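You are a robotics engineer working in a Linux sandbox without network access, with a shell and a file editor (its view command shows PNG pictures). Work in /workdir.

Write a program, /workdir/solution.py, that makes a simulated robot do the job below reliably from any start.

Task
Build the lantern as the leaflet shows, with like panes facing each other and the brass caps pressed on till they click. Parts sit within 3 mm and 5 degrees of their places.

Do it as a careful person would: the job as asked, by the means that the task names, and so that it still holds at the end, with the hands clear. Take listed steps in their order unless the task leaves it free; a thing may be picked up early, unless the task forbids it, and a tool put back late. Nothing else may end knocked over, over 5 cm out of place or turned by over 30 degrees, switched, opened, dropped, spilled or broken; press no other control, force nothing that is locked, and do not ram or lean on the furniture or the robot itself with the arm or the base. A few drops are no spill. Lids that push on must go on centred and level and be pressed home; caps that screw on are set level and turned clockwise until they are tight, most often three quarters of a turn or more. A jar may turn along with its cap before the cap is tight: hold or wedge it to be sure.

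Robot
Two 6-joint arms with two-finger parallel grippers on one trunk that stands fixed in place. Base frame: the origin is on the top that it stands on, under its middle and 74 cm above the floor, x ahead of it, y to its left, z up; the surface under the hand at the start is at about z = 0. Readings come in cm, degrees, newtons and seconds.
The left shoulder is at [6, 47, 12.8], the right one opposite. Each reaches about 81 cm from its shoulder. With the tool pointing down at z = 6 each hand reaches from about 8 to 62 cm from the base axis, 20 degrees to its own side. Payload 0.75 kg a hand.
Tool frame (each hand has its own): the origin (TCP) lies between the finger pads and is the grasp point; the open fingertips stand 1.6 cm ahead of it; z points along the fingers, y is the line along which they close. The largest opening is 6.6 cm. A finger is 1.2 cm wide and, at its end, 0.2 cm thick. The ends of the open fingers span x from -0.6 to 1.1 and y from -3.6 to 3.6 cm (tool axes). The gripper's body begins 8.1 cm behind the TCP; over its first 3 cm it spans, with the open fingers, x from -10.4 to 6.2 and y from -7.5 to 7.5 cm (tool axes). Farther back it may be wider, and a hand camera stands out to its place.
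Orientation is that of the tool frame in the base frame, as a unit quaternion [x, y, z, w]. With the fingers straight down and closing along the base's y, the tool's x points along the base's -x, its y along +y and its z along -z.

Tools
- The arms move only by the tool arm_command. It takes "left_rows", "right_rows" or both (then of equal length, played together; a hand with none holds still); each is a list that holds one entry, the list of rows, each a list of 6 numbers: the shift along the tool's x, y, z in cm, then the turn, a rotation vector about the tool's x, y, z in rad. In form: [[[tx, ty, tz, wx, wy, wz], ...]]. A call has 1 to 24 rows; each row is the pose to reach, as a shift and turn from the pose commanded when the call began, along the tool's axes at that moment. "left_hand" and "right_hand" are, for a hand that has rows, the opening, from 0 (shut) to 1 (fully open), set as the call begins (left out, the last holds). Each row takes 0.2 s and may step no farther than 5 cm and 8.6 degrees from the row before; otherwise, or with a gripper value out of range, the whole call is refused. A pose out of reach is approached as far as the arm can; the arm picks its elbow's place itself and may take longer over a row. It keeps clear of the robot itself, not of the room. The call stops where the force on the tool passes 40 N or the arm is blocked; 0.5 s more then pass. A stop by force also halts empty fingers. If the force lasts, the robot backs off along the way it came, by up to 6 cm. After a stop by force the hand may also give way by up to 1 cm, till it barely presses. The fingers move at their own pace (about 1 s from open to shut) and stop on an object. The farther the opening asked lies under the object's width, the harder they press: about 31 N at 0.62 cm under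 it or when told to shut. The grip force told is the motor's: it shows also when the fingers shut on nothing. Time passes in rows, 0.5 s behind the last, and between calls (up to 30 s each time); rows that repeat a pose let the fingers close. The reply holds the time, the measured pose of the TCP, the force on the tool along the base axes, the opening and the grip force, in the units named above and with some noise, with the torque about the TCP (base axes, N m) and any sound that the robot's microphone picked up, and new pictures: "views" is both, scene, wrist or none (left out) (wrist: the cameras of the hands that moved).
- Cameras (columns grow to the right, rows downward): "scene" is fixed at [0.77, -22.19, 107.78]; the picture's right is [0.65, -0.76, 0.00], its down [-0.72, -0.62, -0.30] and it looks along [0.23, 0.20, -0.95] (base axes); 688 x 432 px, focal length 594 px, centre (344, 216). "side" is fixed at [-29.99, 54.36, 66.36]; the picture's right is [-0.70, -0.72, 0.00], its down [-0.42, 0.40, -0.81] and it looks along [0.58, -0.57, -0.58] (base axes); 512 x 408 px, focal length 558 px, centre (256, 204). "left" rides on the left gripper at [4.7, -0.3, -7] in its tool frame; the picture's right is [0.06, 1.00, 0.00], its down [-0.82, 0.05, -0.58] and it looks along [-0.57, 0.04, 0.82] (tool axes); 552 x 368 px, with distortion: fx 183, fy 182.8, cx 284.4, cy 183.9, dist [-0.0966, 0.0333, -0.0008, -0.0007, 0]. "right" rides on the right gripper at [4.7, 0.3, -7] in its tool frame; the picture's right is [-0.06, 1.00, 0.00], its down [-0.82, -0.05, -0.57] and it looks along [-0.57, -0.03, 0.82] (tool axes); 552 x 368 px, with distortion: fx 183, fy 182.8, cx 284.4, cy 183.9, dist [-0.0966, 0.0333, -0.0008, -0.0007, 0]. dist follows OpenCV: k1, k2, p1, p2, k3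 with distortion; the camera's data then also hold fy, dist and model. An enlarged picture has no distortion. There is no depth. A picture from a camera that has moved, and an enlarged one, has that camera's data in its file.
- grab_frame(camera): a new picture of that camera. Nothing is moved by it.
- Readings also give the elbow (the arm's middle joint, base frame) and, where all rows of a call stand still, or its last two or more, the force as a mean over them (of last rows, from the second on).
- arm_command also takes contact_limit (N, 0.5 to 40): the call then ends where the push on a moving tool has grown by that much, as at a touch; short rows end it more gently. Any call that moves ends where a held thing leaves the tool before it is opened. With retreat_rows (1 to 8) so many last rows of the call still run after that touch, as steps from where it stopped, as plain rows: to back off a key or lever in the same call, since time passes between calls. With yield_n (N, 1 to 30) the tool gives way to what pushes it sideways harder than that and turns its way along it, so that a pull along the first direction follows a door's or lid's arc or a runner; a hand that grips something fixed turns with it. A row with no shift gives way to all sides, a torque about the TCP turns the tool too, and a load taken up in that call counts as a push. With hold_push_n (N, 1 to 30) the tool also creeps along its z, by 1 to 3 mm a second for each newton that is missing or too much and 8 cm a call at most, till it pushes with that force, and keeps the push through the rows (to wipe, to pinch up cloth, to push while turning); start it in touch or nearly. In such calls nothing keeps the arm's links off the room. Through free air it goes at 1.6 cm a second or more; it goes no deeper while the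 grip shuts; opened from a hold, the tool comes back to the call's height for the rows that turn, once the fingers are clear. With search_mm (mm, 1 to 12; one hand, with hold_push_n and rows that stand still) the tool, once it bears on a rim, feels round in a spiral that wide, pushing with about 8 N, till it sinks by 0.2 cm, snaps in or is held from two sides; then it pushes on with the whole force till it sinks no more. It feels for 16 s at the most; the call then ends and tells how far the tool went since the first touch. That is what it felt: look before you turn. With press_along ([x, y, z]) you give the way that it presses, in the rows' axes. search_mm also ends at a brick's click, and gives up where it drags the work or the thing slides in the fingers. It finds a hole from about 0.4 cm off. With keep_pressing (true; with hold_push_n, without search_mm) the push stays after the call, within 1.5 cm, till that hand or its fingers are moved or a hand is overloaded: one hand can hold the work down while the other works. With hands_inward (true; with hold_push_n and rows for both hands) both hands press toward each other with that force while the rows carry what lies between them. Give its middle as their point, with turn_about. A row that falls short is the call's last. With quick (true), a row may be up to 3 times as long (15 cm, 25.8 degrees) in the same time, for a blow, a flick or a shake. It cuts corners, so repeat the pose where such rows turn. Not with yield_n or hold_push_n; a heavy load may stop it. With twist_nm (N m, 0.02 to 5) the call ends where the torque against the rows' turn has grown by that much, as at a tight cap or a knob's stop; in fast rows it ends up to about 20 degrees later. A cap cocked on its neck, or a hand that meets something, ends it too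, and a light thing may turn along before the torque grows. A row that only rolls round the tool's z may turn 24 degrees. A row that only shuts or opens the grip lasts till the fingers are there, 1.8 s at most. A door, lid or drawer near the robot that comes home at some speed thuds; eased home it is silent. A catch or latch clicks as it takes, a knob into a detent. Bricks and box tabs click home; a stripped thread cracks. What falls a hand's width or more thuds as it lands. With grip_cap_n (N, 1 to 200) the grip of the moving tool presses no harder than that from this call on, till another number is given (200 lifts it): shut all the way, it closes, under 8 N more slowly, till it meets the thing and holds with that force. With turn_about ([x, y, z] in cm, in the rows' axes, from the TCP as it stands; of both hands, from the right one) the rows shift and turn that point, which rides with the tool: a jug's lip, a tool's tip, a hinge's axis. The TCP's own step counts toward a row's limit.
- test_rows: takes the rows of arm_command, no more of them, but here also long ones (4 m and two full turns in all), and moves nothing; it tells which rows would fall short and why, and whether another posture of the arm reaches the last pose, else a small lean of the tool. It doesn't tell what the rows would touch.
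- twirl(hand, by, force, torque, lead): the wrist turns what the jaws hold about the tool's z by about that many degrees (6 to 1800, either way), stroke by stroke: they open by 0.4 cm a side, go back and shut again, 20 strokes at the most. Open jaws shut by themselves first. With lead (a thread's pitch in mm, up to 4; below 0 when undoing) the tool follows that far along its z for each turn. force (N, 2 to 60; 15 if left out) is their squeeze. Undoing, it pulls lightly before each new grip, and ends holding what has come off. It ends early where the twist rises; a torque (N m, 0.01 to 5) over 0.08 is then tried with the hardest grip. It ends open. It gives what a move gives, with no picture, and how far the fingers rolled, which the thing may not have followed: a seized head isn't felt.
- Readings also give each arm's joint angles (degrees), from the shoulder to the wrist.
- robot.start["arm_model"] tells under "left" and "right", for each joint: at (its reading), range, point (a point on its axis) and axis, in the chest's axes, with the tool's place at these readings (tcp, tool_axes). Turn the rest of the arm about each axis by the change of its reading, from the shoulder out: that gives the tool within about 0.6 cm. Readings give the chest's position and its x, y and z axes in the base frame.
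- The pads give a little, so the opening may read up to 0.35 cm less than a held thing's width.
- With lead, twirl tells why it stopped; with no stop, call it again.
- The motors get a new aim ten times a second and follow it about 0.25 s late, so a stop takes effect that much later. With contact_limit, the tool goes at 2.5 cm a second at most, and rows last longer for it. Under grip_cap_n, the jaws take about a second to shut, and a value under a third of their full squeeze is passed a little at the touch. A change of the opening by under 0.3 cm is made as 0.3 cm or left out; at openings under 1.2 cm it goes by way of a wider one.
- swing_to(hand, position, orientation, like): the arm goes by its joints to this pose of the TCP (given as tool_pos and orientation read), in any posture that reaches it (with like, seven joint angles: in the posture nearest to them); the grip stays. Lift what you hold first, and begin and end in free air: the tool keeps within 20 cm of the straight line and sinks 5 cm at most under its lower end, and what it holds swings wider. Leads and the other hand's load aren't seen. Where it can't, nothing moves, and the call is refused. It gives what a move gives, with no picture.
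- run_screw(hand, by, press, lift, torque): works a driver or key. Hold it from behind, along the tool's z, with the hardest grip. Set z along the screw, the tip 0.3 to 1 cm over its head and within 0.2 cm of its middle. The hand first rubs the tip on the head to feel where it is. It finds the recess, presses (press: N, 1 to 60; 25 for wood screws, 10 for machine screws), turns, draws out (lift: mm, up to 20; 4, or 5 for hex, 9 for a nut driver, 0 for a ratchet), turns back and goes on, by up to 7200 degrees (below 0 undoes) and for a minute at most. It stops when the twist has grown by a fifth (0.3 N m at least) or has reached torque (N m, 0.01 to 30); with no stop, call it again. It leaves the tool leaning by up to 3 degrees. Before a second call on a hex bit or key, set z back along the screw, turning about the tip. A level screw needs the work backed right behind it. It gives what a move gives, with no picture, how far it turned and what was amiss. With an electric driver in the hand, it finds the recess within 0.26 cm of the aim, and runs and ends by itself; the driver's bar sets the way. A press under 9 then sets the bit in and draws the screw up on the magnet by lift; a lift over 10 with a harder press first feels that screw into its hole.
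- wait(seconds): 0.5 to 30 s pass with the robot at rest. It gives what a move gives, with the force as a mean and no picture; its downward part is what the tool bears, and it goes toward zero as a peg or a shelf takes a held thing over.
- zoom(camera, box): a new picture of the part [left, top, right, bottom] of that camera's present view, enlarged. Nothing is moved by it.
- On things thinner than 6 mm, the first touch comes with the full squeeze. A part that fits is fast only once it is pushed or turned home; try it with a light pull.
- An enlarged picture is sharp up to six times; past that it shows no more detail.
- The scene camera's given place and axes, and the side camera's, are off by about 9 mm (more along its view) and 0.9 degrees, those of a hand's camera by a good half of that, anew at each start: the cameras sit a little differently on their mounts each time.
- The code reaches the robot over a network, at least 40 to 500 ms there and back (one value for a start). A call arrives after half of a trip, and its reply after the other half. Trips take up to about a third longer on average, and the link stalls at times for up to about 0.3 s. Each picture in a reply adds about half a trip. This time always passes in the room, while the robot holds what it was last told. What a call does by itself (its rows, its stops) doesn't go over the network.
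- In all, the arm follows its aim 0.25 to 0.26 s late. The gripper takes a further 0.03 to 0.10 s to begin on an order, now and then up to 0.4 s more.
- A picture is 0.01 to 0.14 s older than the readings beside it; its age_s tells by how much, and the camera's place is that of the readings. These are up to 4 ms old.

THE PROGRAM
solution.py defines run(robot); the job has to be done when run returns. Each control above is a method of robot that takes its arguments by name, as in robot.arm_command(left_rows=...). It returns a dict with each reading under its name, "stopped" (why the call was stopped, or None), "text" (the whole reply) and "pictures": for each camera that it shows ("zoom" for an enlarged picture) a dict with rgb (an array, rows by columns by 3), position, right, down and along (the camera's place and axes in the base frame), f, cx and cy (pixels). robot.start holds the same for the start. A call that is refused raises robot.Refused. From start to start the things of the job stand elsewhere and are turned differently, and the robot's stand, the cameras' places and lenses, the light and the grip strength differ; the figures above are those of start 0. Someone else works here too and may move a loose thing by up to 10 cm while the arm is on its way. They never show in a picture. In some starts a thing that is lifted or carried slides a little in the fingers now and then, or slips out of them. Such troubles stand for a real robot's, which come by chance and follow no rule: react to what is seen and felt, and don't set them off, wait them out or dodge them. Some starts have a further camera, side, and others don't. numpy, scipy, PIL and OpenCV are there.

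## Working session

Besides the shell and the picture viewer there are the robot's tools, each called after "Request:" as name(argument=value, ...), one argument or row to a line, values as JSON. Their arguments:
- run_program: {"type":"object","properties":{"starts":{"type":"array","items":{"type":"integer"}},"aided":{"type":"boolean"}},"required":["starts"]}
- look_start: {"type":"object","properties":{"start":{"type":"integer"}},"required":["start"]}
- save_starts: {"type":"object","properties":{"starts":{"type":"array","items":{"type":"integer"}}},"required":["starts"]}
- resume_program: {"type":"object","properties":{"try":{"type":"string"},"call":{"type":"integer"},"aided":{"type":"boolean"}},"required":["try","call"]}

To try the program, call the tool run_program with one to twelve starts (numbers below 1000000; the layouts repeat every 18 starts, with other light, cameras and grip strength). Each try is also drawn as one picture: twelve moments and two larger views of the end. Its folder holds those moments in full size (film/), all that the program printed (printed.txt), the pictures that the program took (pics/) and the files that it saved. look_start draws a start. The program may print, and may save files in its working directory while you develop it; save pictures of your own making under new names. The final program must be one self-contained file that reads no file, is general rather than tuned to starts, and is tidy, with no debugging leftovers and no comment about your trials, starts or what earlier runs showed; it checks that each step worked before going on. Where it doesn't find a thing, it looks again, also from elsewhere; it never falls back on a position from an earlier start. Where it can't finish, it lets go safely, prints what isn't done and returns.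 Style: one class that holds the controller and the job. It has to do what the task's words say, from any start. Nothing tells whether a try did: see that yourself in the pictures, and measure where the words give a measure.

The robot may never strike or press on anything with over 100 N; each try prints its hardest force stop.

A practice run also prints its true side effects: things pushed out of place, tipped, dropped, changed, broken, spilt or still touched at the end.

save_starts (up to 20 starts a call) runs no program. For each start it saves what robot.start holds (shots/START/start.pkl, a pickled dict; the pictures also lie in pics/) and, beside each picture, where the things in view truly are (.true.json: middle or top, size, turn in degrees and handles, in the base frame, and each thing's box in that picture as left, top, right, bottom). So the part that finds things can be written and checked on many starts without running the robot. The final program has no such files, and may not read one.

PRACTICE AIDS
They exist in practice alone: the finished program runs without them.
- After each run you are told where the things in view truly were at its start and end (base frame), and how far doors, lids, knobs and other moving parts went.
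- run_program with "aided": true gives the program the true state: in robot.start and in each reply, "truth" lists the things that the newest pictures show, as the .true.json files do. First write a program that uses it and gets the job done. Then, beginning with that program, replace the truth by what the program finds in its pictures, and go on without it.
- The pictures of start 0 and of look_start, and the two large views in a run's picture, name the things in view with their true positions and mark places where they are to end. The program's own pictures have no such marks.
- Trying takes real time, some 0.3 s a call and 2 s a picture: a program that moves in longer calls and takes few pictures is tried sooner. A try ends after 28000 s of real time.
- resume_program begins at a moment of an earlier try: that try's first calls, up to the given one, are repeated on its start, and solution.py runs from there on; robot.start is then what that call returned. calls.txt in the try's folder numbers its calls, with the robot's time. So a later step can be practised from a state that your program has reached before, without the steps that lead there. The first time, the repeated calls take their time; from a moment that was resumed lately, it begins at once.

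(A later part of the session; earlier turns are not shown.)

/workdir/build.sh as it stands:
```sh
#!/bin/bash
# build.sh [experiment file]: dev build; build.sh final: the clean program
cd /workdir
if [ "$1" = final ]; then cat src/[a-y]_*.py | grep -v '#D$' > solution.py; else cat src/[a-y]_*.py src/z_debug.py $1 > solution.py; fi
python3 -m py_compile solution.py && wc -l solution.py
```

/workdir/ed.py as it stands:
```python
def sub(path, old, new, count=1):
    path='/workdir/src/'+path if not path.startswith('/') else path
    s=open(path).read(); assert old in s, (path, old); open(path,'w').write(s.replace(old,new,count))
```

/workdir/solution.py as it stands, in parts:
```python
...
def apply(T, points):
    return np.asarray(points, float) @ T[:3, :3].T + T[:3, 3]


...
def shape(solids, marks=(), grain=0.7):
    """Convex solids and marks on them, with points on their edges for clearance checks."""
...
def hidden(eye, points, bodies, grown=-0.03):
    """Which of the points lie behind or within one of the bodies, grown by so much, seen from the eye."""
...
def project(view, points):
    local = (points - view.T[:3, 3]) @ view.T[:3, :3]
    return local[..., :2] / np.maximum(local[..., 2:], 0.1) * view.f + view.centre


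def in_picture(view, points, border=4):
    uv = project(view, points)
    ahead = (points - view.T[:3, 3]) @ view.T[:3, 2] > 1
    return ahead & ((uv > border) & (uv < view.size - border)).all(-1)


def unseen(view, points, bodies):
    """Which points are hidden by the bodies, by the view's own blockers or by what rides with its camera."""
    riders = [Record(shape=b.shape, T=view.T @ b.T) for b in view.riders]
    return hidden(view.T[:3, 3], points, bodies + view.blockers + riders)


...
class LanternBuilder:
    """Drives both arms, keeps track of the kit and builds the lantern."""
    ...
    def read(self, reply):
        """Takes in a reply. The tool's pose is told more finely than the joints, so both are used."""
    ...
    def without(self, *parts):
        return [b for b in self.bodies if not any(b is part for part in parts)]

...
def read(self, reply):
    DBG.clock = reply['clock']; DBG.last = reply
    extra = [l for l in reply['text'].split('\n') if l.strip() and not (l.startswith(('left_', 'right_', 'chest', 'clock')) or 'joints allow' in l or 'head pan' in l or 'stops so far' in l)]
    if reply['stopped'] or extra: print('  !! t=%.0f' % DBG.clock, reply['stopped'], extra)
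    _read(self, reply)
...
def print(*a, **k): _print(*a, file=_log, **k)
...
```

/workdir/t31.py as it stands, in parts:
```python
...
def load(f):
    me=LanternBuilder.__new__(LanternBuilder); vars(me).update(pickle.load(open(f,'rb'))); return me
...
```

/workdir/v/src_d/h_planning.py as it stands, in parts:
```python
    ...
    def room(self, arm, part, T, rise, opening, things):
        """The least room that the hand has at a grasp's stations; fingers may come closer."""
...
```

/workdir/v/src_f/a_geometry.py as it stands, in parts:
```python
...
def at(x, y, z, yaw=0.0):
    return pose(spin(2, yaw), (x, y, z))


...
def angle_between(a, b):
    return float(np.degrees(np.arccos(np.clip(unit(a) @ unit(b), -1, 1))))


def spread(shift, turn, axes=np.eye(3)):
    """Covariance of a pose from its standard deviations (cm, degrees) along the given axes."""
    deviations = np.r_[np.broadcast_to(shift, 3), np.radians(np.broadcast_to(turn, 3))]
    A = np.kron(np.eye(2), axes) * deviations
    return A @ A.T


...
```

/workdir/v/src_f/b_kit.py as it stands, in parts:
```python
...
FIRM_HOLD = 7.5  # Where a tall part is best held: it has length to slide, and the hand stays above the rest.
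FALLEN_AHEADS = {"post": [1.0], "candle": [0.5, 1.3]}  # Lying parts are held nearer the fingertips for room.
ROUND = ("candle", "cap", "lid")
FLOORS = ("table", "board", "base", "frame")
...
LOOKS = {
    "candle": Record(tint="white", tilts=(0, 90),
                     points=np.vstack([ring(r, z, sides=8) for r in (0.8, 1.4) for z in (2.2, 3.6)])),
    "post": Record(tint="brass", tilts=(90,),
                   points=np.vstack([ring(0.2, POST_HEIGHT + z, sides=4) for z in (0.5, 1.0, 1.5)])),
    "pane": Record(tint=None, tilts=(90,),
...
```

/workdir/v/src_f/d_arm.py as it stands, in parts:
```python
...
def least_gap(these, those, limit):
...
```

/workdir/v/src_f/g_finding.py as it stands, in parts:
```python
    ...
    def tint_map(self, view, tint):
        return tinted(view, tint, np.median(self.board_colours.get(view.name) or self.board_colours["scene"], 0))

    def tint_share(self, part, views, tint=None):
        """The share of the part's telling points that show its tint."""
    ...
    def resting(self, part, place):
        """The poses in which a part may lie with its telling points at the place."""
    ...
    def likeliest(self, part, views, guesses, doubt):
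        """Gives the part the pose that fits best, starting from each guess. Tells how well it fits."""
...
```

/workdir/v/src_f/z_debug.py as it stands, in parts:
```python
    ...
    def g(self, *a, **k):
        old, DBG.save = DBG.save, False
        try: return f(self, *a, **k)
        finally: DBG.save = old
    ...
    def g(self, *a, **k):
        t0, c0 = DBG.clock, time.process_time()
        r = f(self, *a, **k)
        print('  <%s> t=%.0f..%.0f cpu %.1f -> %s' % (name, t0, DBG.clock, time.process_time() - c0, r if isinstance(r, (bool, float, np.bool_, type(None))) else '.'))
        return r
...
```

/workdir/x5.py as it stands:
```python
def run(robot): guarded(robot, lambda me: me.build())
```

```bash
cd /workdir && grep -n 'def tint_share' -A12 src/g_finding.py && grep -n 'def likeliest' -A24 src/g_finding.py && cat > t43.py <<'EOF'
import sys, pickle, os, glob
os.chdir('/tmp')
exec(open('/workdir/solution.py').read().split('# ======== development hooks')[0])
def spill(self, cap, views):
    points, found = apply(cap.T, 1.25 * cap.shape.points - 0.25 * cap.shape.centre), [[]]
    for view in views:
        eye = view.T[:3, 3]
        shown = in_picture(view, points) & ~hidden(eye, 2 * points - eye, [cap], 0.1) & ~unseen(view, points, self.without(cap))
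        column, row = project(view, points[shown]).astype(int).T
        found.append(self.tint_map(view, cap.tint)[row, column])
    found = np.concatenate(found)
    return found.sum() / (len(found) + 1), len(found)
A=sorted(pickle.load(open('/workdir/v/spill0.pkl','rb'))+pickle.load(open('/workdir/v/spill1.pkl','rb')),key=lambda a:a[0])
for f,names,R in A:
    D=pickle.load(open(f,'rb')); part=D['part']; views=D['views']
    for v in views: v.maps={}
    me=LanternBuilder.__new__(LanternBuilder); me.bodies=D['bodies']; me.board_colours=D['colours']
    S=[]
    for s,sp,T in R:
        part.T=T; S.append((s,*spill(me,part,views),T))
    old=max(S,key=lambda r:r[0]); new=max(S,key=lambda r:r[0]-r[1])
    rivals=[r for r in S if r[3][:3,2]@new[3][:3,2]<0.9]; rv=max(rivals,key=lambda r:r[0]-r[1]); rv0=max(rivals,key=lambda r:r[0])
    changed=old[3][:3,2]@new[3][:3,2]<0.9
    if changed or new[0]-new[1]-rv[0]+rv[1]<0.15 or new[0]-rv0[0]<0.12:
        print(f[14:-4],''.join(n[:2] for n in names),'CHANGED' if changed else '','best %.2f/%.2f n%d up %.1f rival %.2f/%.2f up %.1f'%(new[0],new[1],new[2],new[3][2,2],rv[0],rv[1],rv[3][2,2]))
EOF
python3 t43.py
```

```text
7:    def tint_share(self, part, views, tint=None):
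8-        """The share of the part's telling points that show its tint."""
9-        points, found = apply(part.T, LOOKS[part.kind].points), [[]]
10-        for view in views if tint or part.tint else ():
11-            shown = in_picture(view, points) & ~unseen(view, points, self.without(part))
12-            column, row = project(view, points[shown]).astype(int).T
13-            found.append(self.tint_map(view, tint or part.tint)[row, column])
14-        found = np.concatenate(found)
15-        return found.sum() / (len(found) + 1)
16-
17-    def overviews(self):
18-        """Fresh pictures of the table: from the fixed cameras first, then from hands that go round it."""
19-        for arm in self.arms:
104:    def likeliest(self, part, views, guesses, doubt):
105-        """Gives the part the pose that fits best, starting from each guess. Tells how well it fits."""
106-        steady = [Record(**{**vars(view), "prior": view.T, "covariance": view.fitted,
107-                            "blockers": view.blockers + self.without(part)}) for view in views]
108-        results = []
109-        for T in guesses:
110-            part.T = part.prior = T
111-            part.covariance = about(doubt, -T[:3, :3] @ LOOKS[part.kind].points.mean(0))
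112-            part.T = nudged(T, search_edges(self.edge_groups(views, [part], 7), T[:3, 3], part.covariance, self.rng))
113-            for view, original in zip(steady, views):
114-                view.T = original.T
115-            adjust(steady, [part], [part], (3, 2, 1.5, 1.2))
116-            gap = least_gap([part], self.without(part), 2.0)
117-            seated = any(np.linalg.norm((part.T - seat)[:3, 3]) < 0.6 for seat in part.haunts)
118-            afloat = 0 if seated else max(gap - 0.3, -gap - (0.9 if part.kind == "pane" else 0.3), 0)
119-            score = part.match * min(part.count / 30, 1) + 0.3 * (self.tint_share(part, views) - afloat)
120-            results.append((score + 0.1 * seated, score, part.T))
121-        _, score, part.T = max(results, key=lambda result: result[0])
122-        return score
123-
124-    def find_grooves(self, post, views):
125-        """Of a post's four turns about its axis, gives it the one whose grooves the pictures show."""
126-        def evidence(T):
127-            self.likeliest(post, views, [T], spread(0.02, 0.3))
128-            print("   grooves %.2f %d %.1f" % (post.match, post.count, (post.match - 0.3) * post.count), T[:3, 0])  #D
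040_start223/ov/like041 scri  best 1.07/0.00 n187 up 1.0 rival 0.92/0.00 up -0.1
040_start227/ov/like049 scri CHANGED best 0.75/0.03 n228 up -0.2 rival 0.65/0.00 up 0.1
040_start228/ov/like051 scri  best 0.91/0.00 n233 up -0.0 rival 0.78/0.01 up -0.0
040_start229/ov/like050 scsiri  best 0.94/0.00 n345 up 0.0 rival 0.75/0.03 up -0.2
040_start230/ov/like038 scri  best 1.02/0.00 n171 up 1.0 rival 0.88/0.00 up 0.1
040_start232/ov/like059 scri  best 0.93/0.00 n220 up -0.0 rival 0.82/0.00 up 1.0
043_start233/ov/like044 scsile  best 0.86/0.00 n271 up 1.0 rival 0.73/0.01 up -0.0
043_start233/ov/like047 scri  best 0.99/0.01 n191 up 0.1 rival 0.89/0.06 up 1.0
043_start237/ov/like048 scsiri  best 0.80/0.12 n318 up -0.0 rival 0.63/0.03 up -0.0
043_start237/ov/like051 scsile  best 0.34/0.07 n305 up 1.0 rival 0.27/0.02 up -0.0
043_start238/ov/like038 scri  best 0.84/0.00 n197 up 1.0 rival 0.79/0.05 up 0.0
043_start238/ov/like041 siri  best 1.12/0.00 n206 up 1.0 rival 1.00/0.00 up -0.1
044_start238/ov/like038 scri  best 0.82/0.00 n180 up 1.0 rival 0.76/0.04 up -0.0
044_start238/ov/like041 siri  best 1.12/0.00 n206 up 1.0 rival 0.98/0.00 up 0.1
044_start239/ov/like041 scri  best 0.97/0.00 n186 up 1.0 rival 0.84/0.00 up 0.0
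044_start245/ov/like047 lele  best 0.18/0.00 n172 up 1.0 rival 0.17/0.00 up -0.0
044_start249/ov/like041 siri  best 1.03/0.00 n201 up 1.0 rival 0.95/0.00 up -0.0
044_start249/ov/like129 scri  best 1.06/0.00 n205 up 0.0 rival 0.92/0.00 up 1.0
044_start250/ov/like051 riri CHANGED best 0.91/0.00 n230 up -0.0 rival 0.93/0.12 up 1.0
044_start251/ov/like071 scle  best 0.98/0.00 n194 up 1.0 rival 0.86/0.00 up 0.1
```

```bash
cd /workdir && grep -n 'likeliest cap\|FIT cap\|shut 1\.\|shut 2\.[1-9]\|<take>.*False' runs/040_start227/log.txt | cut -c1-150 | head -40; grep -o 'brass cap middle[^;]*' runs/040_start227/*.txt | head -4; ls runs/040_start227
```

```text
66:   likeliest cap 13 score 0.94 tint 0.96 [  2.81 -10.14   2.57] [-0.01  0.01  1.  ] ['right', 'left']
67:   likeliest cap 1 score 0.95 tint 0.96 [  2.81 -10.14   2.57] [-0.02  0.    1.  ] ['right', 'left']
72:   likeliest cap 13 score 1.03 tint 0.98 [  0.29 -27.62   2.51] [0.01 0.02 1.  ] ['scene', 'right']
73:   likeliest cap 1 score 1.00 tint 0.98 [  0.29 -27.62   2.52] [0.01 0.01 1.  ] ['scene', 'right']
78:   likeliest cap 13 score 1.03 tint 0.99 [ 16.   -29.06   1.18] [-0.03  0.    1.  ] ['scene', 'side', 'right']
79:   likeliest cap 1 score 1.03 tint 0.99 [ 16.   -29.06   1.19] [-0.04  0.    1.  ] ['scene', 'side', 'right']
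84:   likeliest cap 13 score 0.76 tint 0.90 [ 12.25 -42.02   1.16] [-0.66  0.73 -0.15] ['scene', 'right']
85:   likeliest cap 1 score 0.75 tint 0.88 [ 12.24 -42.03   1.16] [-0.67  0.71 -0.19] ['scene', 'right']
145:   shut 2.12
170:   shut 2.12
333:FIT cap [  0.28 -27.64   1.52] ('right', np.float64(0.87), array([ 0.,  0., -1.]), array([-1.  , -0.04, -0.  ]))
339:   shut 1.68
358:FIT cap [ 16.03 -29.06   0.19] ('right', np.float64(1.01), array([ 0., -0., -1.]), array([-0.99,  0.14, -0.  ]))
364:   shut 1.68
382:FIT cap [  2.83 -10.15   1.57] ('right', np.float64(1.62), array([-0.05,  0.47, -0.88]), array([-0.1 ,  0.88,  0.47]))
388:   shut 1.66
405:FIT cap [ 12.92 -42.74   1.35] None
408:   likeliest cap 1 score 0.63 tint 0.81 [ 12.27 -42.02   0.6 ] [-0.68  0.7  -0.21] ['scene', 'side', 'right']
409:   likeliest cap 1 score 0.60 tint 0.77 [ 12.27 -42.08   0.49] [-0.68  0.69 -0.24] ['scene', 'side', 'right']
421:   likeliest cap 13 score 1.02 tint 0.94 [ 12.2  -42.05   1.16] [-0.01  0.01  1.  ] ['scene', 'right']
422:   likeliest cap 1 score 1.00 tint 0.94 [ 12.2  -42.05   1.16] [-0.01  0.01  1.  ] ['scene', 'right']
425:FIT cap [ 12.22 -42.06   0.16] ('right', np.float64(1.12), array([-0.11,  0.23, -0.97]), array([-0.41,  0.87,  0.26]))
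431:   shut 1.68
calls.txt
film
film.png
log.txt
ov
pics
printed.txt
solution.py
st
```

```bash
cd /workdir && grep -n 'def examine' -A36 src/g_finding.py && PYTHONPATH=. python3 - <<'EOF'
from ed import sub
sub('g_finding.py', '''    def tint_share(self, part, views, tint=None):
        """The share of the part's telling points that show its tint."""
        points, found = apply(part.T, LOOKS[part.kind].points), [[]]
        for view in views if tint or part.tint else ():
            shown = in_picture(view, points) & ~unseen(view, points, self.without(part))
            column, row = project(view, points[shown]).astype(int).T
''', '''    def tint_share(self, part, views, tint=None, halo=False):
        """The share of the part's telling points, or of a halo round its outline, that show its tint."""
        points = 1.25 * part.shape.points - 0.25 * part.shape.centre if halo else LOOKS[part.kind].points
        points, found = apply(part.T, points), [[]]
        for view in views if tint or part.tint else ():
            shown = in_picture(view, points) & ~unseen(view, points, self.without(part))
            if halo:
                shown &= ~hidden(view.T[:3, 3], 2 * points - view.T[:3, 3], [part], 0.1)
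            column, row = project(view, points[shown]).astype(int).T
''')
sub('g_finding.py', '''            results.append((score + 0.1 * seated, score, part.T))
''', '''            spill = part.kind == "cap" and self.tint_share(part, views, halo=True)
            results.append((score + 0.1 * seated - spill, score, part.T))
''')
EOF
```

```text
133:    def examine(self, part, guesses, doubt, bar, again=True):
134-        """Looks from two sides for the part in one of these poses. Tells whether it fits better than the bar."""
135-        points = np.vstack([apply(T, part.shape.points[::len(part.shape.points) // 12]) for T in guesses])
136-        middle, margin = points.mean(0), 4.0 if part.kind == "pane" else 1.5
137-        frame = np.array(list(itertools.product(*zip(points.min(0) - margin, points.max(0) + margin))))
138-        sights = (points + middle) / 2
139-        views = self.pictures_of(sights, frame, self.cameras)
140-        self.bodies.append(part)
141-        part.T = guesses[0]
142-        for arm in sorted(self.arms, key=lambda arm: arm.side * middle[1]) * 2:
143-            if sum(view.name in HANDS for view in views) == 0 or len(views) < 2:
144-                if self.post_hand(arm, sights, views[-1].T[:3, 3] if views else middle, (30, 42, 55), without=part):
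145-                    views.append(self.look(arm.name, frame + 2 * np.sign(frame - middle)))
146-        self.bodies = self.without(part)
147-        if not views:
148-            return False
149-        self.measure(views, [])
150-        if part.kind == "pane":
151-            guesses, doubt = guesses + self.silhouettes(part, views, middle[:2]), spread(0.7, 7)
152-        self.bodies.append(part)
153-        self.likeliest(part, views, guesses, doubt)
154-        score = self.likeliest(part, views, [part.T], spread(0.15, 4))
155-        framed = np.mean([in_picture(view, apply(part.T, part.shape.points)).mean() for view in views]) > 0.9
156-        again = again and (not framed or part.kind == "post" and len(guesses) > 1)
157-        part.lost = again or score < (bar if part.tint else 0.45)
158-        if part.lost:
159-            self.bodies = self.without(part)
160-        elif part.kind == "post":
161-            self.find_grooves(part, views)
162-        return not part.lost or again and score > 0.35 and self.examine(part, [part.T], doubt, bar, False)
163-
164-    def search(self, part, guesses=(), views=()):
165-        """Looks for a part where it is likely to be, then all over the table. Tells whether it was found."""
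166-        self.bodies = self.without(part)
167-        if any(self.examine(part, [T], spread((0.3, 0.3, 0.2), 3), 0.65) for T in guesses):
168-            return True
169-        for pictures, bar in zip(itertools.chain([views], self.overviews()), (0.65, 0.6, 0.5, 0.45)):
```

```bash
cd /workdir && PYTHONPATH=. python3 - <<'EOF'
from ed import sub
sub('g_finding.py', '''        self.likeliest(part, views, guesses, doubt)
        score = self.likeliest(part, views, [part.T], spread(0.15, 4))
''', '''        self.likeliest(part, views, guesses, doubt)
        if part.kind == "cap":  # Standing or lying, a cap looks much the same unless the guess is close.
            guesses = [part.T] + self.resting(part, apply(part.T, part.shape.centre)[:2])
            self.likeliest(part, views, guesses, spread(0.25, (4, 4, 10)))
        score = self.likeliest(part, views, [part.T], spread(0.15, 4))
''')
EOF
cat src/[a-y]_*.py | grep -v '#D$' > v/new.py
cat > t44.py <<'EOF'
import sys, pickle, os, glob
os.chdir('/tmp')
exec(open('/workdir/v/new.py').read())
np.set_printoptions(precision=2, suppress=True, linewidth=200)
A=sorted(pickle.load(open('/workdir/v/spill0.pkl','rb'))+pickle.load(open('/workdir/v/spill1.pkl','rb')),key=lambda a:a[0])[int(sys.argv[1])::2]
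for f,names,R in A:
    D=pickle.load(open(f,'rb')); part=D['part']; views=D['views']
    for v in views: v.image=cv2.GaussianBlur(np.sqrt(v.rgb.astype(np.float32) + 4), (0, 0), 0.7); v.maps={}
    me=LanternBuilder.__new__(LanternBuilder); me.bodies=D['bodies']; me.board_colours=D['colours']; me.rng=np.random.default_rng(1)
    old=part.T.copy()
    s1=me.likeliest(part,views,D['guesses'],D['doubt']); T1=part.T
    s2=me.likeliest(part,views,[part.T] + me.resting(part, apply(part.T, part.shape.centre)[:2]), spread(0.25, (4, 4, 10)))
    c=lambda T: apply(T,part.shape.centre)
    if angle_between(old[:3,2],part.T[:3,2])>10 or np.linalg.norm(c(old)-c(part.T))>0.15 or angle_between(T1[:3,2],part.T[:3,2])>10:
        print(f[14:-4],''.join(n[:2] for n in names),'run',c(old),old[:3,2],'| first %.2f'%s1,c(T1),T1[:3,2],'| second %.2f'%s2,c(part.T),part.T[:3,2],flush=True)
print('done')
EOF
(OMP_NUM_THREADS=1 OPENBLAS_NUM_THREADS=1 timeout 570 python3 t44.py 0 & OMP_NUM_THREADS=1 OPENBLAS_NUM_THREADS=1 timeout 570 python3 t44.py 1; wait)
```

```text
040_start227/ov/like049 scri run [ 12.25 -42.02   1.16] [-0.66  0.73 -0.15] | first 0.76 [ 12.26 -42.02   1.15] [-0.78  0.59 -0.2 ] | second 0.78 [ 12.26 -42.02   1.16] [-0.77  0.6  -0.22]
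043_start237/ov/like051 scsile run [25.77 40.36  1.11] [-0.03 -0.04  1.  ] | first 0.34 [25.22 39.5   1.15] [-1.    0.03 -0.02] | second 0.33 [25.23 39.51  1.16] [-1.    0.05 -0.04]
044_start238/ov/like038 scri run [11.37 -0.32  2.4 ] [-0.01 -0.01  1.  ] | first 0.83 [11.35 -0.34  2.44] [0.01 0.01 1.  ] | second 0.91 [11.27 -0.36  2.67] [-0.01 -0.    1.  ]
044_start245/ov/like041 scri run [  2.82 -10.15   2.54] [0.02 0.04 1.  ] | first 0.94 [  2.81 -10.17   2.58] [0.08 0.15 0.99] | second 0.98 [  2.82 -10.11   2.57] [ 0.   -0.07  1.  ]
044_start250/ov/like042 scsiri run [-9.98 -0.58  2.61] [-0.15  0.03  0.99] | first 0.91 [-10.02  -0.58   2.57] [ 0.01 -0.05  1.  ] | second 0.94 [-10.01  -0.58   2.57] [ 0.01 -0.06  1.  ]
044_start250/ov/like051 riri run [ 10.95 -45.47   0.92] [0.05 0.04 1.  ] | first 0.87 [ 10.97 -45.51   0.95] [-0.21  0.97  0.16] | second 0.92 [ 10.95 -45.48   0.96] [-0.05  1.   -0.02]
done
done
```

```bash
cd /workdir && ls runs/040_start227/ov | grep cap; sed -n 80,86p runs/040_start227/log.txt | cut -c1-160; cp runs/040_start227/ov/050_cap.jpg v/c227.jpg
```

```text
041_cap.jpg
044_cap.jpg
047_cap.jpg
050_cap.jpg
111_cap.jpg
112_cap.jpg
121_cap.jpg
  <examine> t=163..177 cpu 3.9 -> True
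  <search> t=163..177 cpu 4.2 -> True
  <post_hand> t=177..184 cpu 0.8 -> True
  [48] t=184 scene 0.65/382 d0.54 right 0.48/346 d0.14 | 
   likeliest cap 13 score 0.76 tint 0.90 [ 12.25 -42.02   1.16] [-0.66  0.73 -0.15] ['scene', 'right']
   likeliest cap 1 score 0.75 tint 0.88 [ 12.24 -42.03   1.16] [-0.67  0.71 -0.19] ['scene', 'right']
  <examine> t=177..184 cpu 2.8 -> True
```

View /workdir/v/c227.jpg

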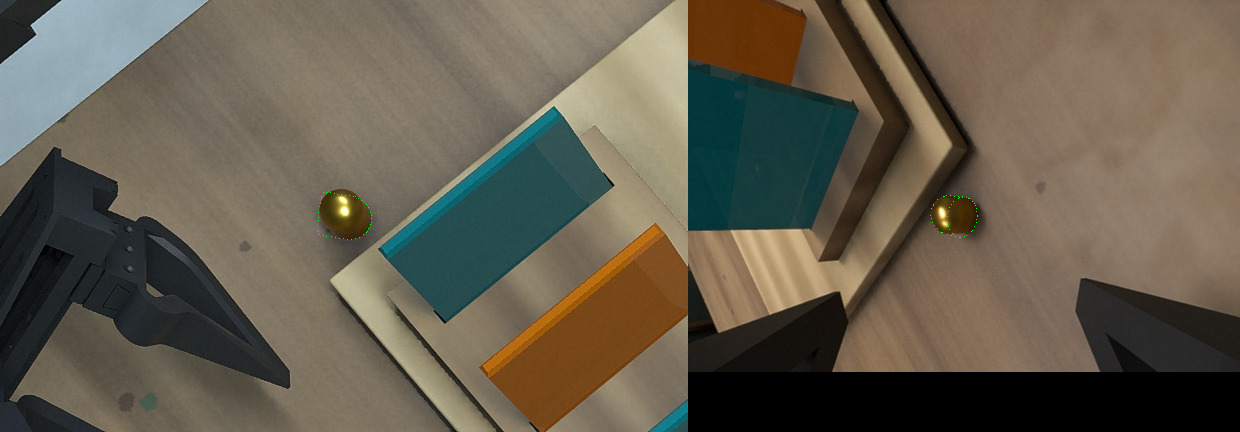

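```bash
cd /workdir && cat > t45.py <<'EOF'
import sys, pickle, os, glob
os.chdir('/tmp')
exec(open('/workdir/v/new.py').read())
np.set_printoptions(precision=2, suppress=True, linewidth=200)
D=pickle.load(open('/workdir/runs/040_start227/ov/like049.pkl','rb')); part=D['part']; views=D['views']
for v in views: v.image=cv2.GaussianBlur(np.sqrt(v.rgb.astype(np.float32) + 4), (0, 0), 0.7); v.maps={}
me=LanternBuilder.__new__(LanternBuilder); me.bodies=D['bodies']; me.board_colours=D['colours']; me.rng=np.random.default_rng(1)
c=lambda T: apply(T,part.shape.centre)
print([c(T) for T in D['guesses'] if T[2,2]>0.7])
for T in [g for g in me.resting(part,(12.26,-42.02)) if g[2,2]>0.7]+[at(12.2,-42.05,0.16)]:
  for doubt in (spread(0.25,(4,4,10)), spread(0.15,4), D['doubt']):
    for k in range(3):
        s=me.likeliest(part,views,[T],doubt)
        print('%.2f match %.2f/%d spill %.2f'%(s,part.match,part.count,me.tint_share(part,views,halo=True)),c(T),'->',c(part.T),part.T[:3,2], least_gap([part], me.without(part), 2.0))
EOF
python3 t45.py
```

```text
[array([ 12.25, -42.25,   1.  ])]
0.76 match 0.47/56 spill 0.07 [ 12.26 -42.02   1.  ] -> [ 12.2  -42.29   1.19] [-0.    0.01  1.  ] 0.1810250218115969
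0.78 match 0.51/56 spill 0.17 [ 12.26 -42.02   1.  ] -> [ 12.21 -42.36   1.05] [-0.01  0.01  1.  ] 0.039147592252147694
0.74 match 0.46/56 spill 0.01 [ 12.26 -42.02   1.  ] -> [ 12.21 -42.23   1.32] [-0.01  0.01  1.  ] 0.30345538640731795
0.78 match 0.48/56 spill 0.08 [ 12.26 -42.02   1.  ] -> [ 12.21 -42.29   1.18] [-0.01  0.01  1.  ] 0.16277379185359903
0.78 match 0.51/56 spill 0.16 [ 12.26 -42.02   1.  ] -> [ 12.21 -42.35   1.05] [-0.01  0.01  1.  ] 0.04364997570992486
0.79 match 0.52/56 spill 0.16 [ 12.26 -42.02   1.  ] -> [ 12.21 -42.35   1.05] [-0.    0.01  1.  ] 0.04272512598145444
0.73 match 0.46/56 spill 0.01 [ 12.26 -42.02   1.  ] -> [ 12.21 -42.22   1.33] [-0.01  0.02  1.  ] 0.3161054689480419
0.75 match 0.48/56 spill 0.00 [ 12.26 -42.02   1.  ] -> [ 12.21 -42.21   1.35] [0.   0.02 1.  ] 0.3337612024335126
0.74 match 0.48/34 spill 0.17 [ 12.26 -42.02   1.  ] -> [ 12.21 -42.36   1.02] [-0.03 -0.02  1.  ] -0.006580973525012926
0.74 match 0.47/56 spill 0.00 [ 12.2  -42.05   1.16] -> [ 12.2  -42.22   1.34] [-0.01  0.01  1.  ] 0.3288997542284149
0.75 match 0.48/56 spill 0.00 [ 12.2  -42.05   1.16] -> [ 12.2  -42.22   1.35] [-0.01  0.01  1.  ] 0.33194842265138885
0.75 match 0.48/56 spill 0.00 [ 12.2  -42.05   1.16] -> [ 12.2  -42.22   1.35] [-0.    0.01  1.  ] 0.3338896219585232
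0.74 match 0.45/56 spill 0.01 [ 12.2  -42.05   1.16] -> [ 12.21 -42.23   1.31] [-0.01  0.01  1.  ] 0.2973812881414397
0.75 match 0.47/56 spill 0.01 [ 12.2  -42.05   1.16] -> [ 12.21 -42.23   1.32] [-0.01  0.01  1.  ] 0.3022519846234673
0.76 match 0.47/56 spill 0.01 [ 12.2  -42.05   1.16] -> [ 12.21 -42.23   1.31] [-0.01  0.01  1.  ] 0.29799238730809263
0.74 match 0.47/56 spill 0.01 [ 12.2  -42.05   1.16] -> [ 12.2  -42.22   1.34] [-0.01  0.02  1.  ] 0.3238386899963715
0.74 match 0.47/56 spill 0.00 [ 12.2  -42.05   1.16] -> [ 12.21 -42.22   1.34] [-0.01  0.02  1.  ] 0.3257692560329716
0.74 match 0.47/56 spill 0.01 [ 12.2  -42.05   1.16] -> [ 12.21 -42.22   1.34] [-0.01  0.02  1.  ] 0.32348422002392185
```

```bash
cd /workdir && PYTHONPATH=. python3 - <<'EOF'
from ed import sub
sub('b_kit.py', '''FALLEN_AHEADS = {"post": [1.0], "candle": [0.5, 1.3]}  # Lying parts are held nearer the fingertips for room.
''', '''FALLEN_AHEADS = {"post": [1.0], "candle": [0.5, 1.3], "cap": [1.2]}  # Nearer the fingertips, for room above the table.
''')
EOF
grep -n 'handling.ahead\|\.ahead' src/*.py | cut -c1-190; awk 'length>120' src/[a-y]_*.py | grep -v '#D$'
```

```text
src/h_planning.py:15:        aheads = FALLEN_AHEADS[part.kind] if fallen and part.kind in FALLEN_AHEADS else [handling.ahead]
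src/i_handling.py:42:                arm.grip[1, 3] -= apply(arm.grip, apply(plan.grasp, (0, 0, handling.ahead)))[1]
src/i_handling.py:207:        tip, back = (0, 0, handling.ahead), at(0, 0, -handling.back)
src/i_handling.py:239:        over, tip, back = self.target_of(cap, site) @ plan.grasp, (0, 0, handling.ahead), at(0, 0, -handling.back)
```

```bash
cd /workdir && rm -rf v/src_g && cp -r src v/src_g && ./build.sh x5.py
```

```text
2183 solution.py
```

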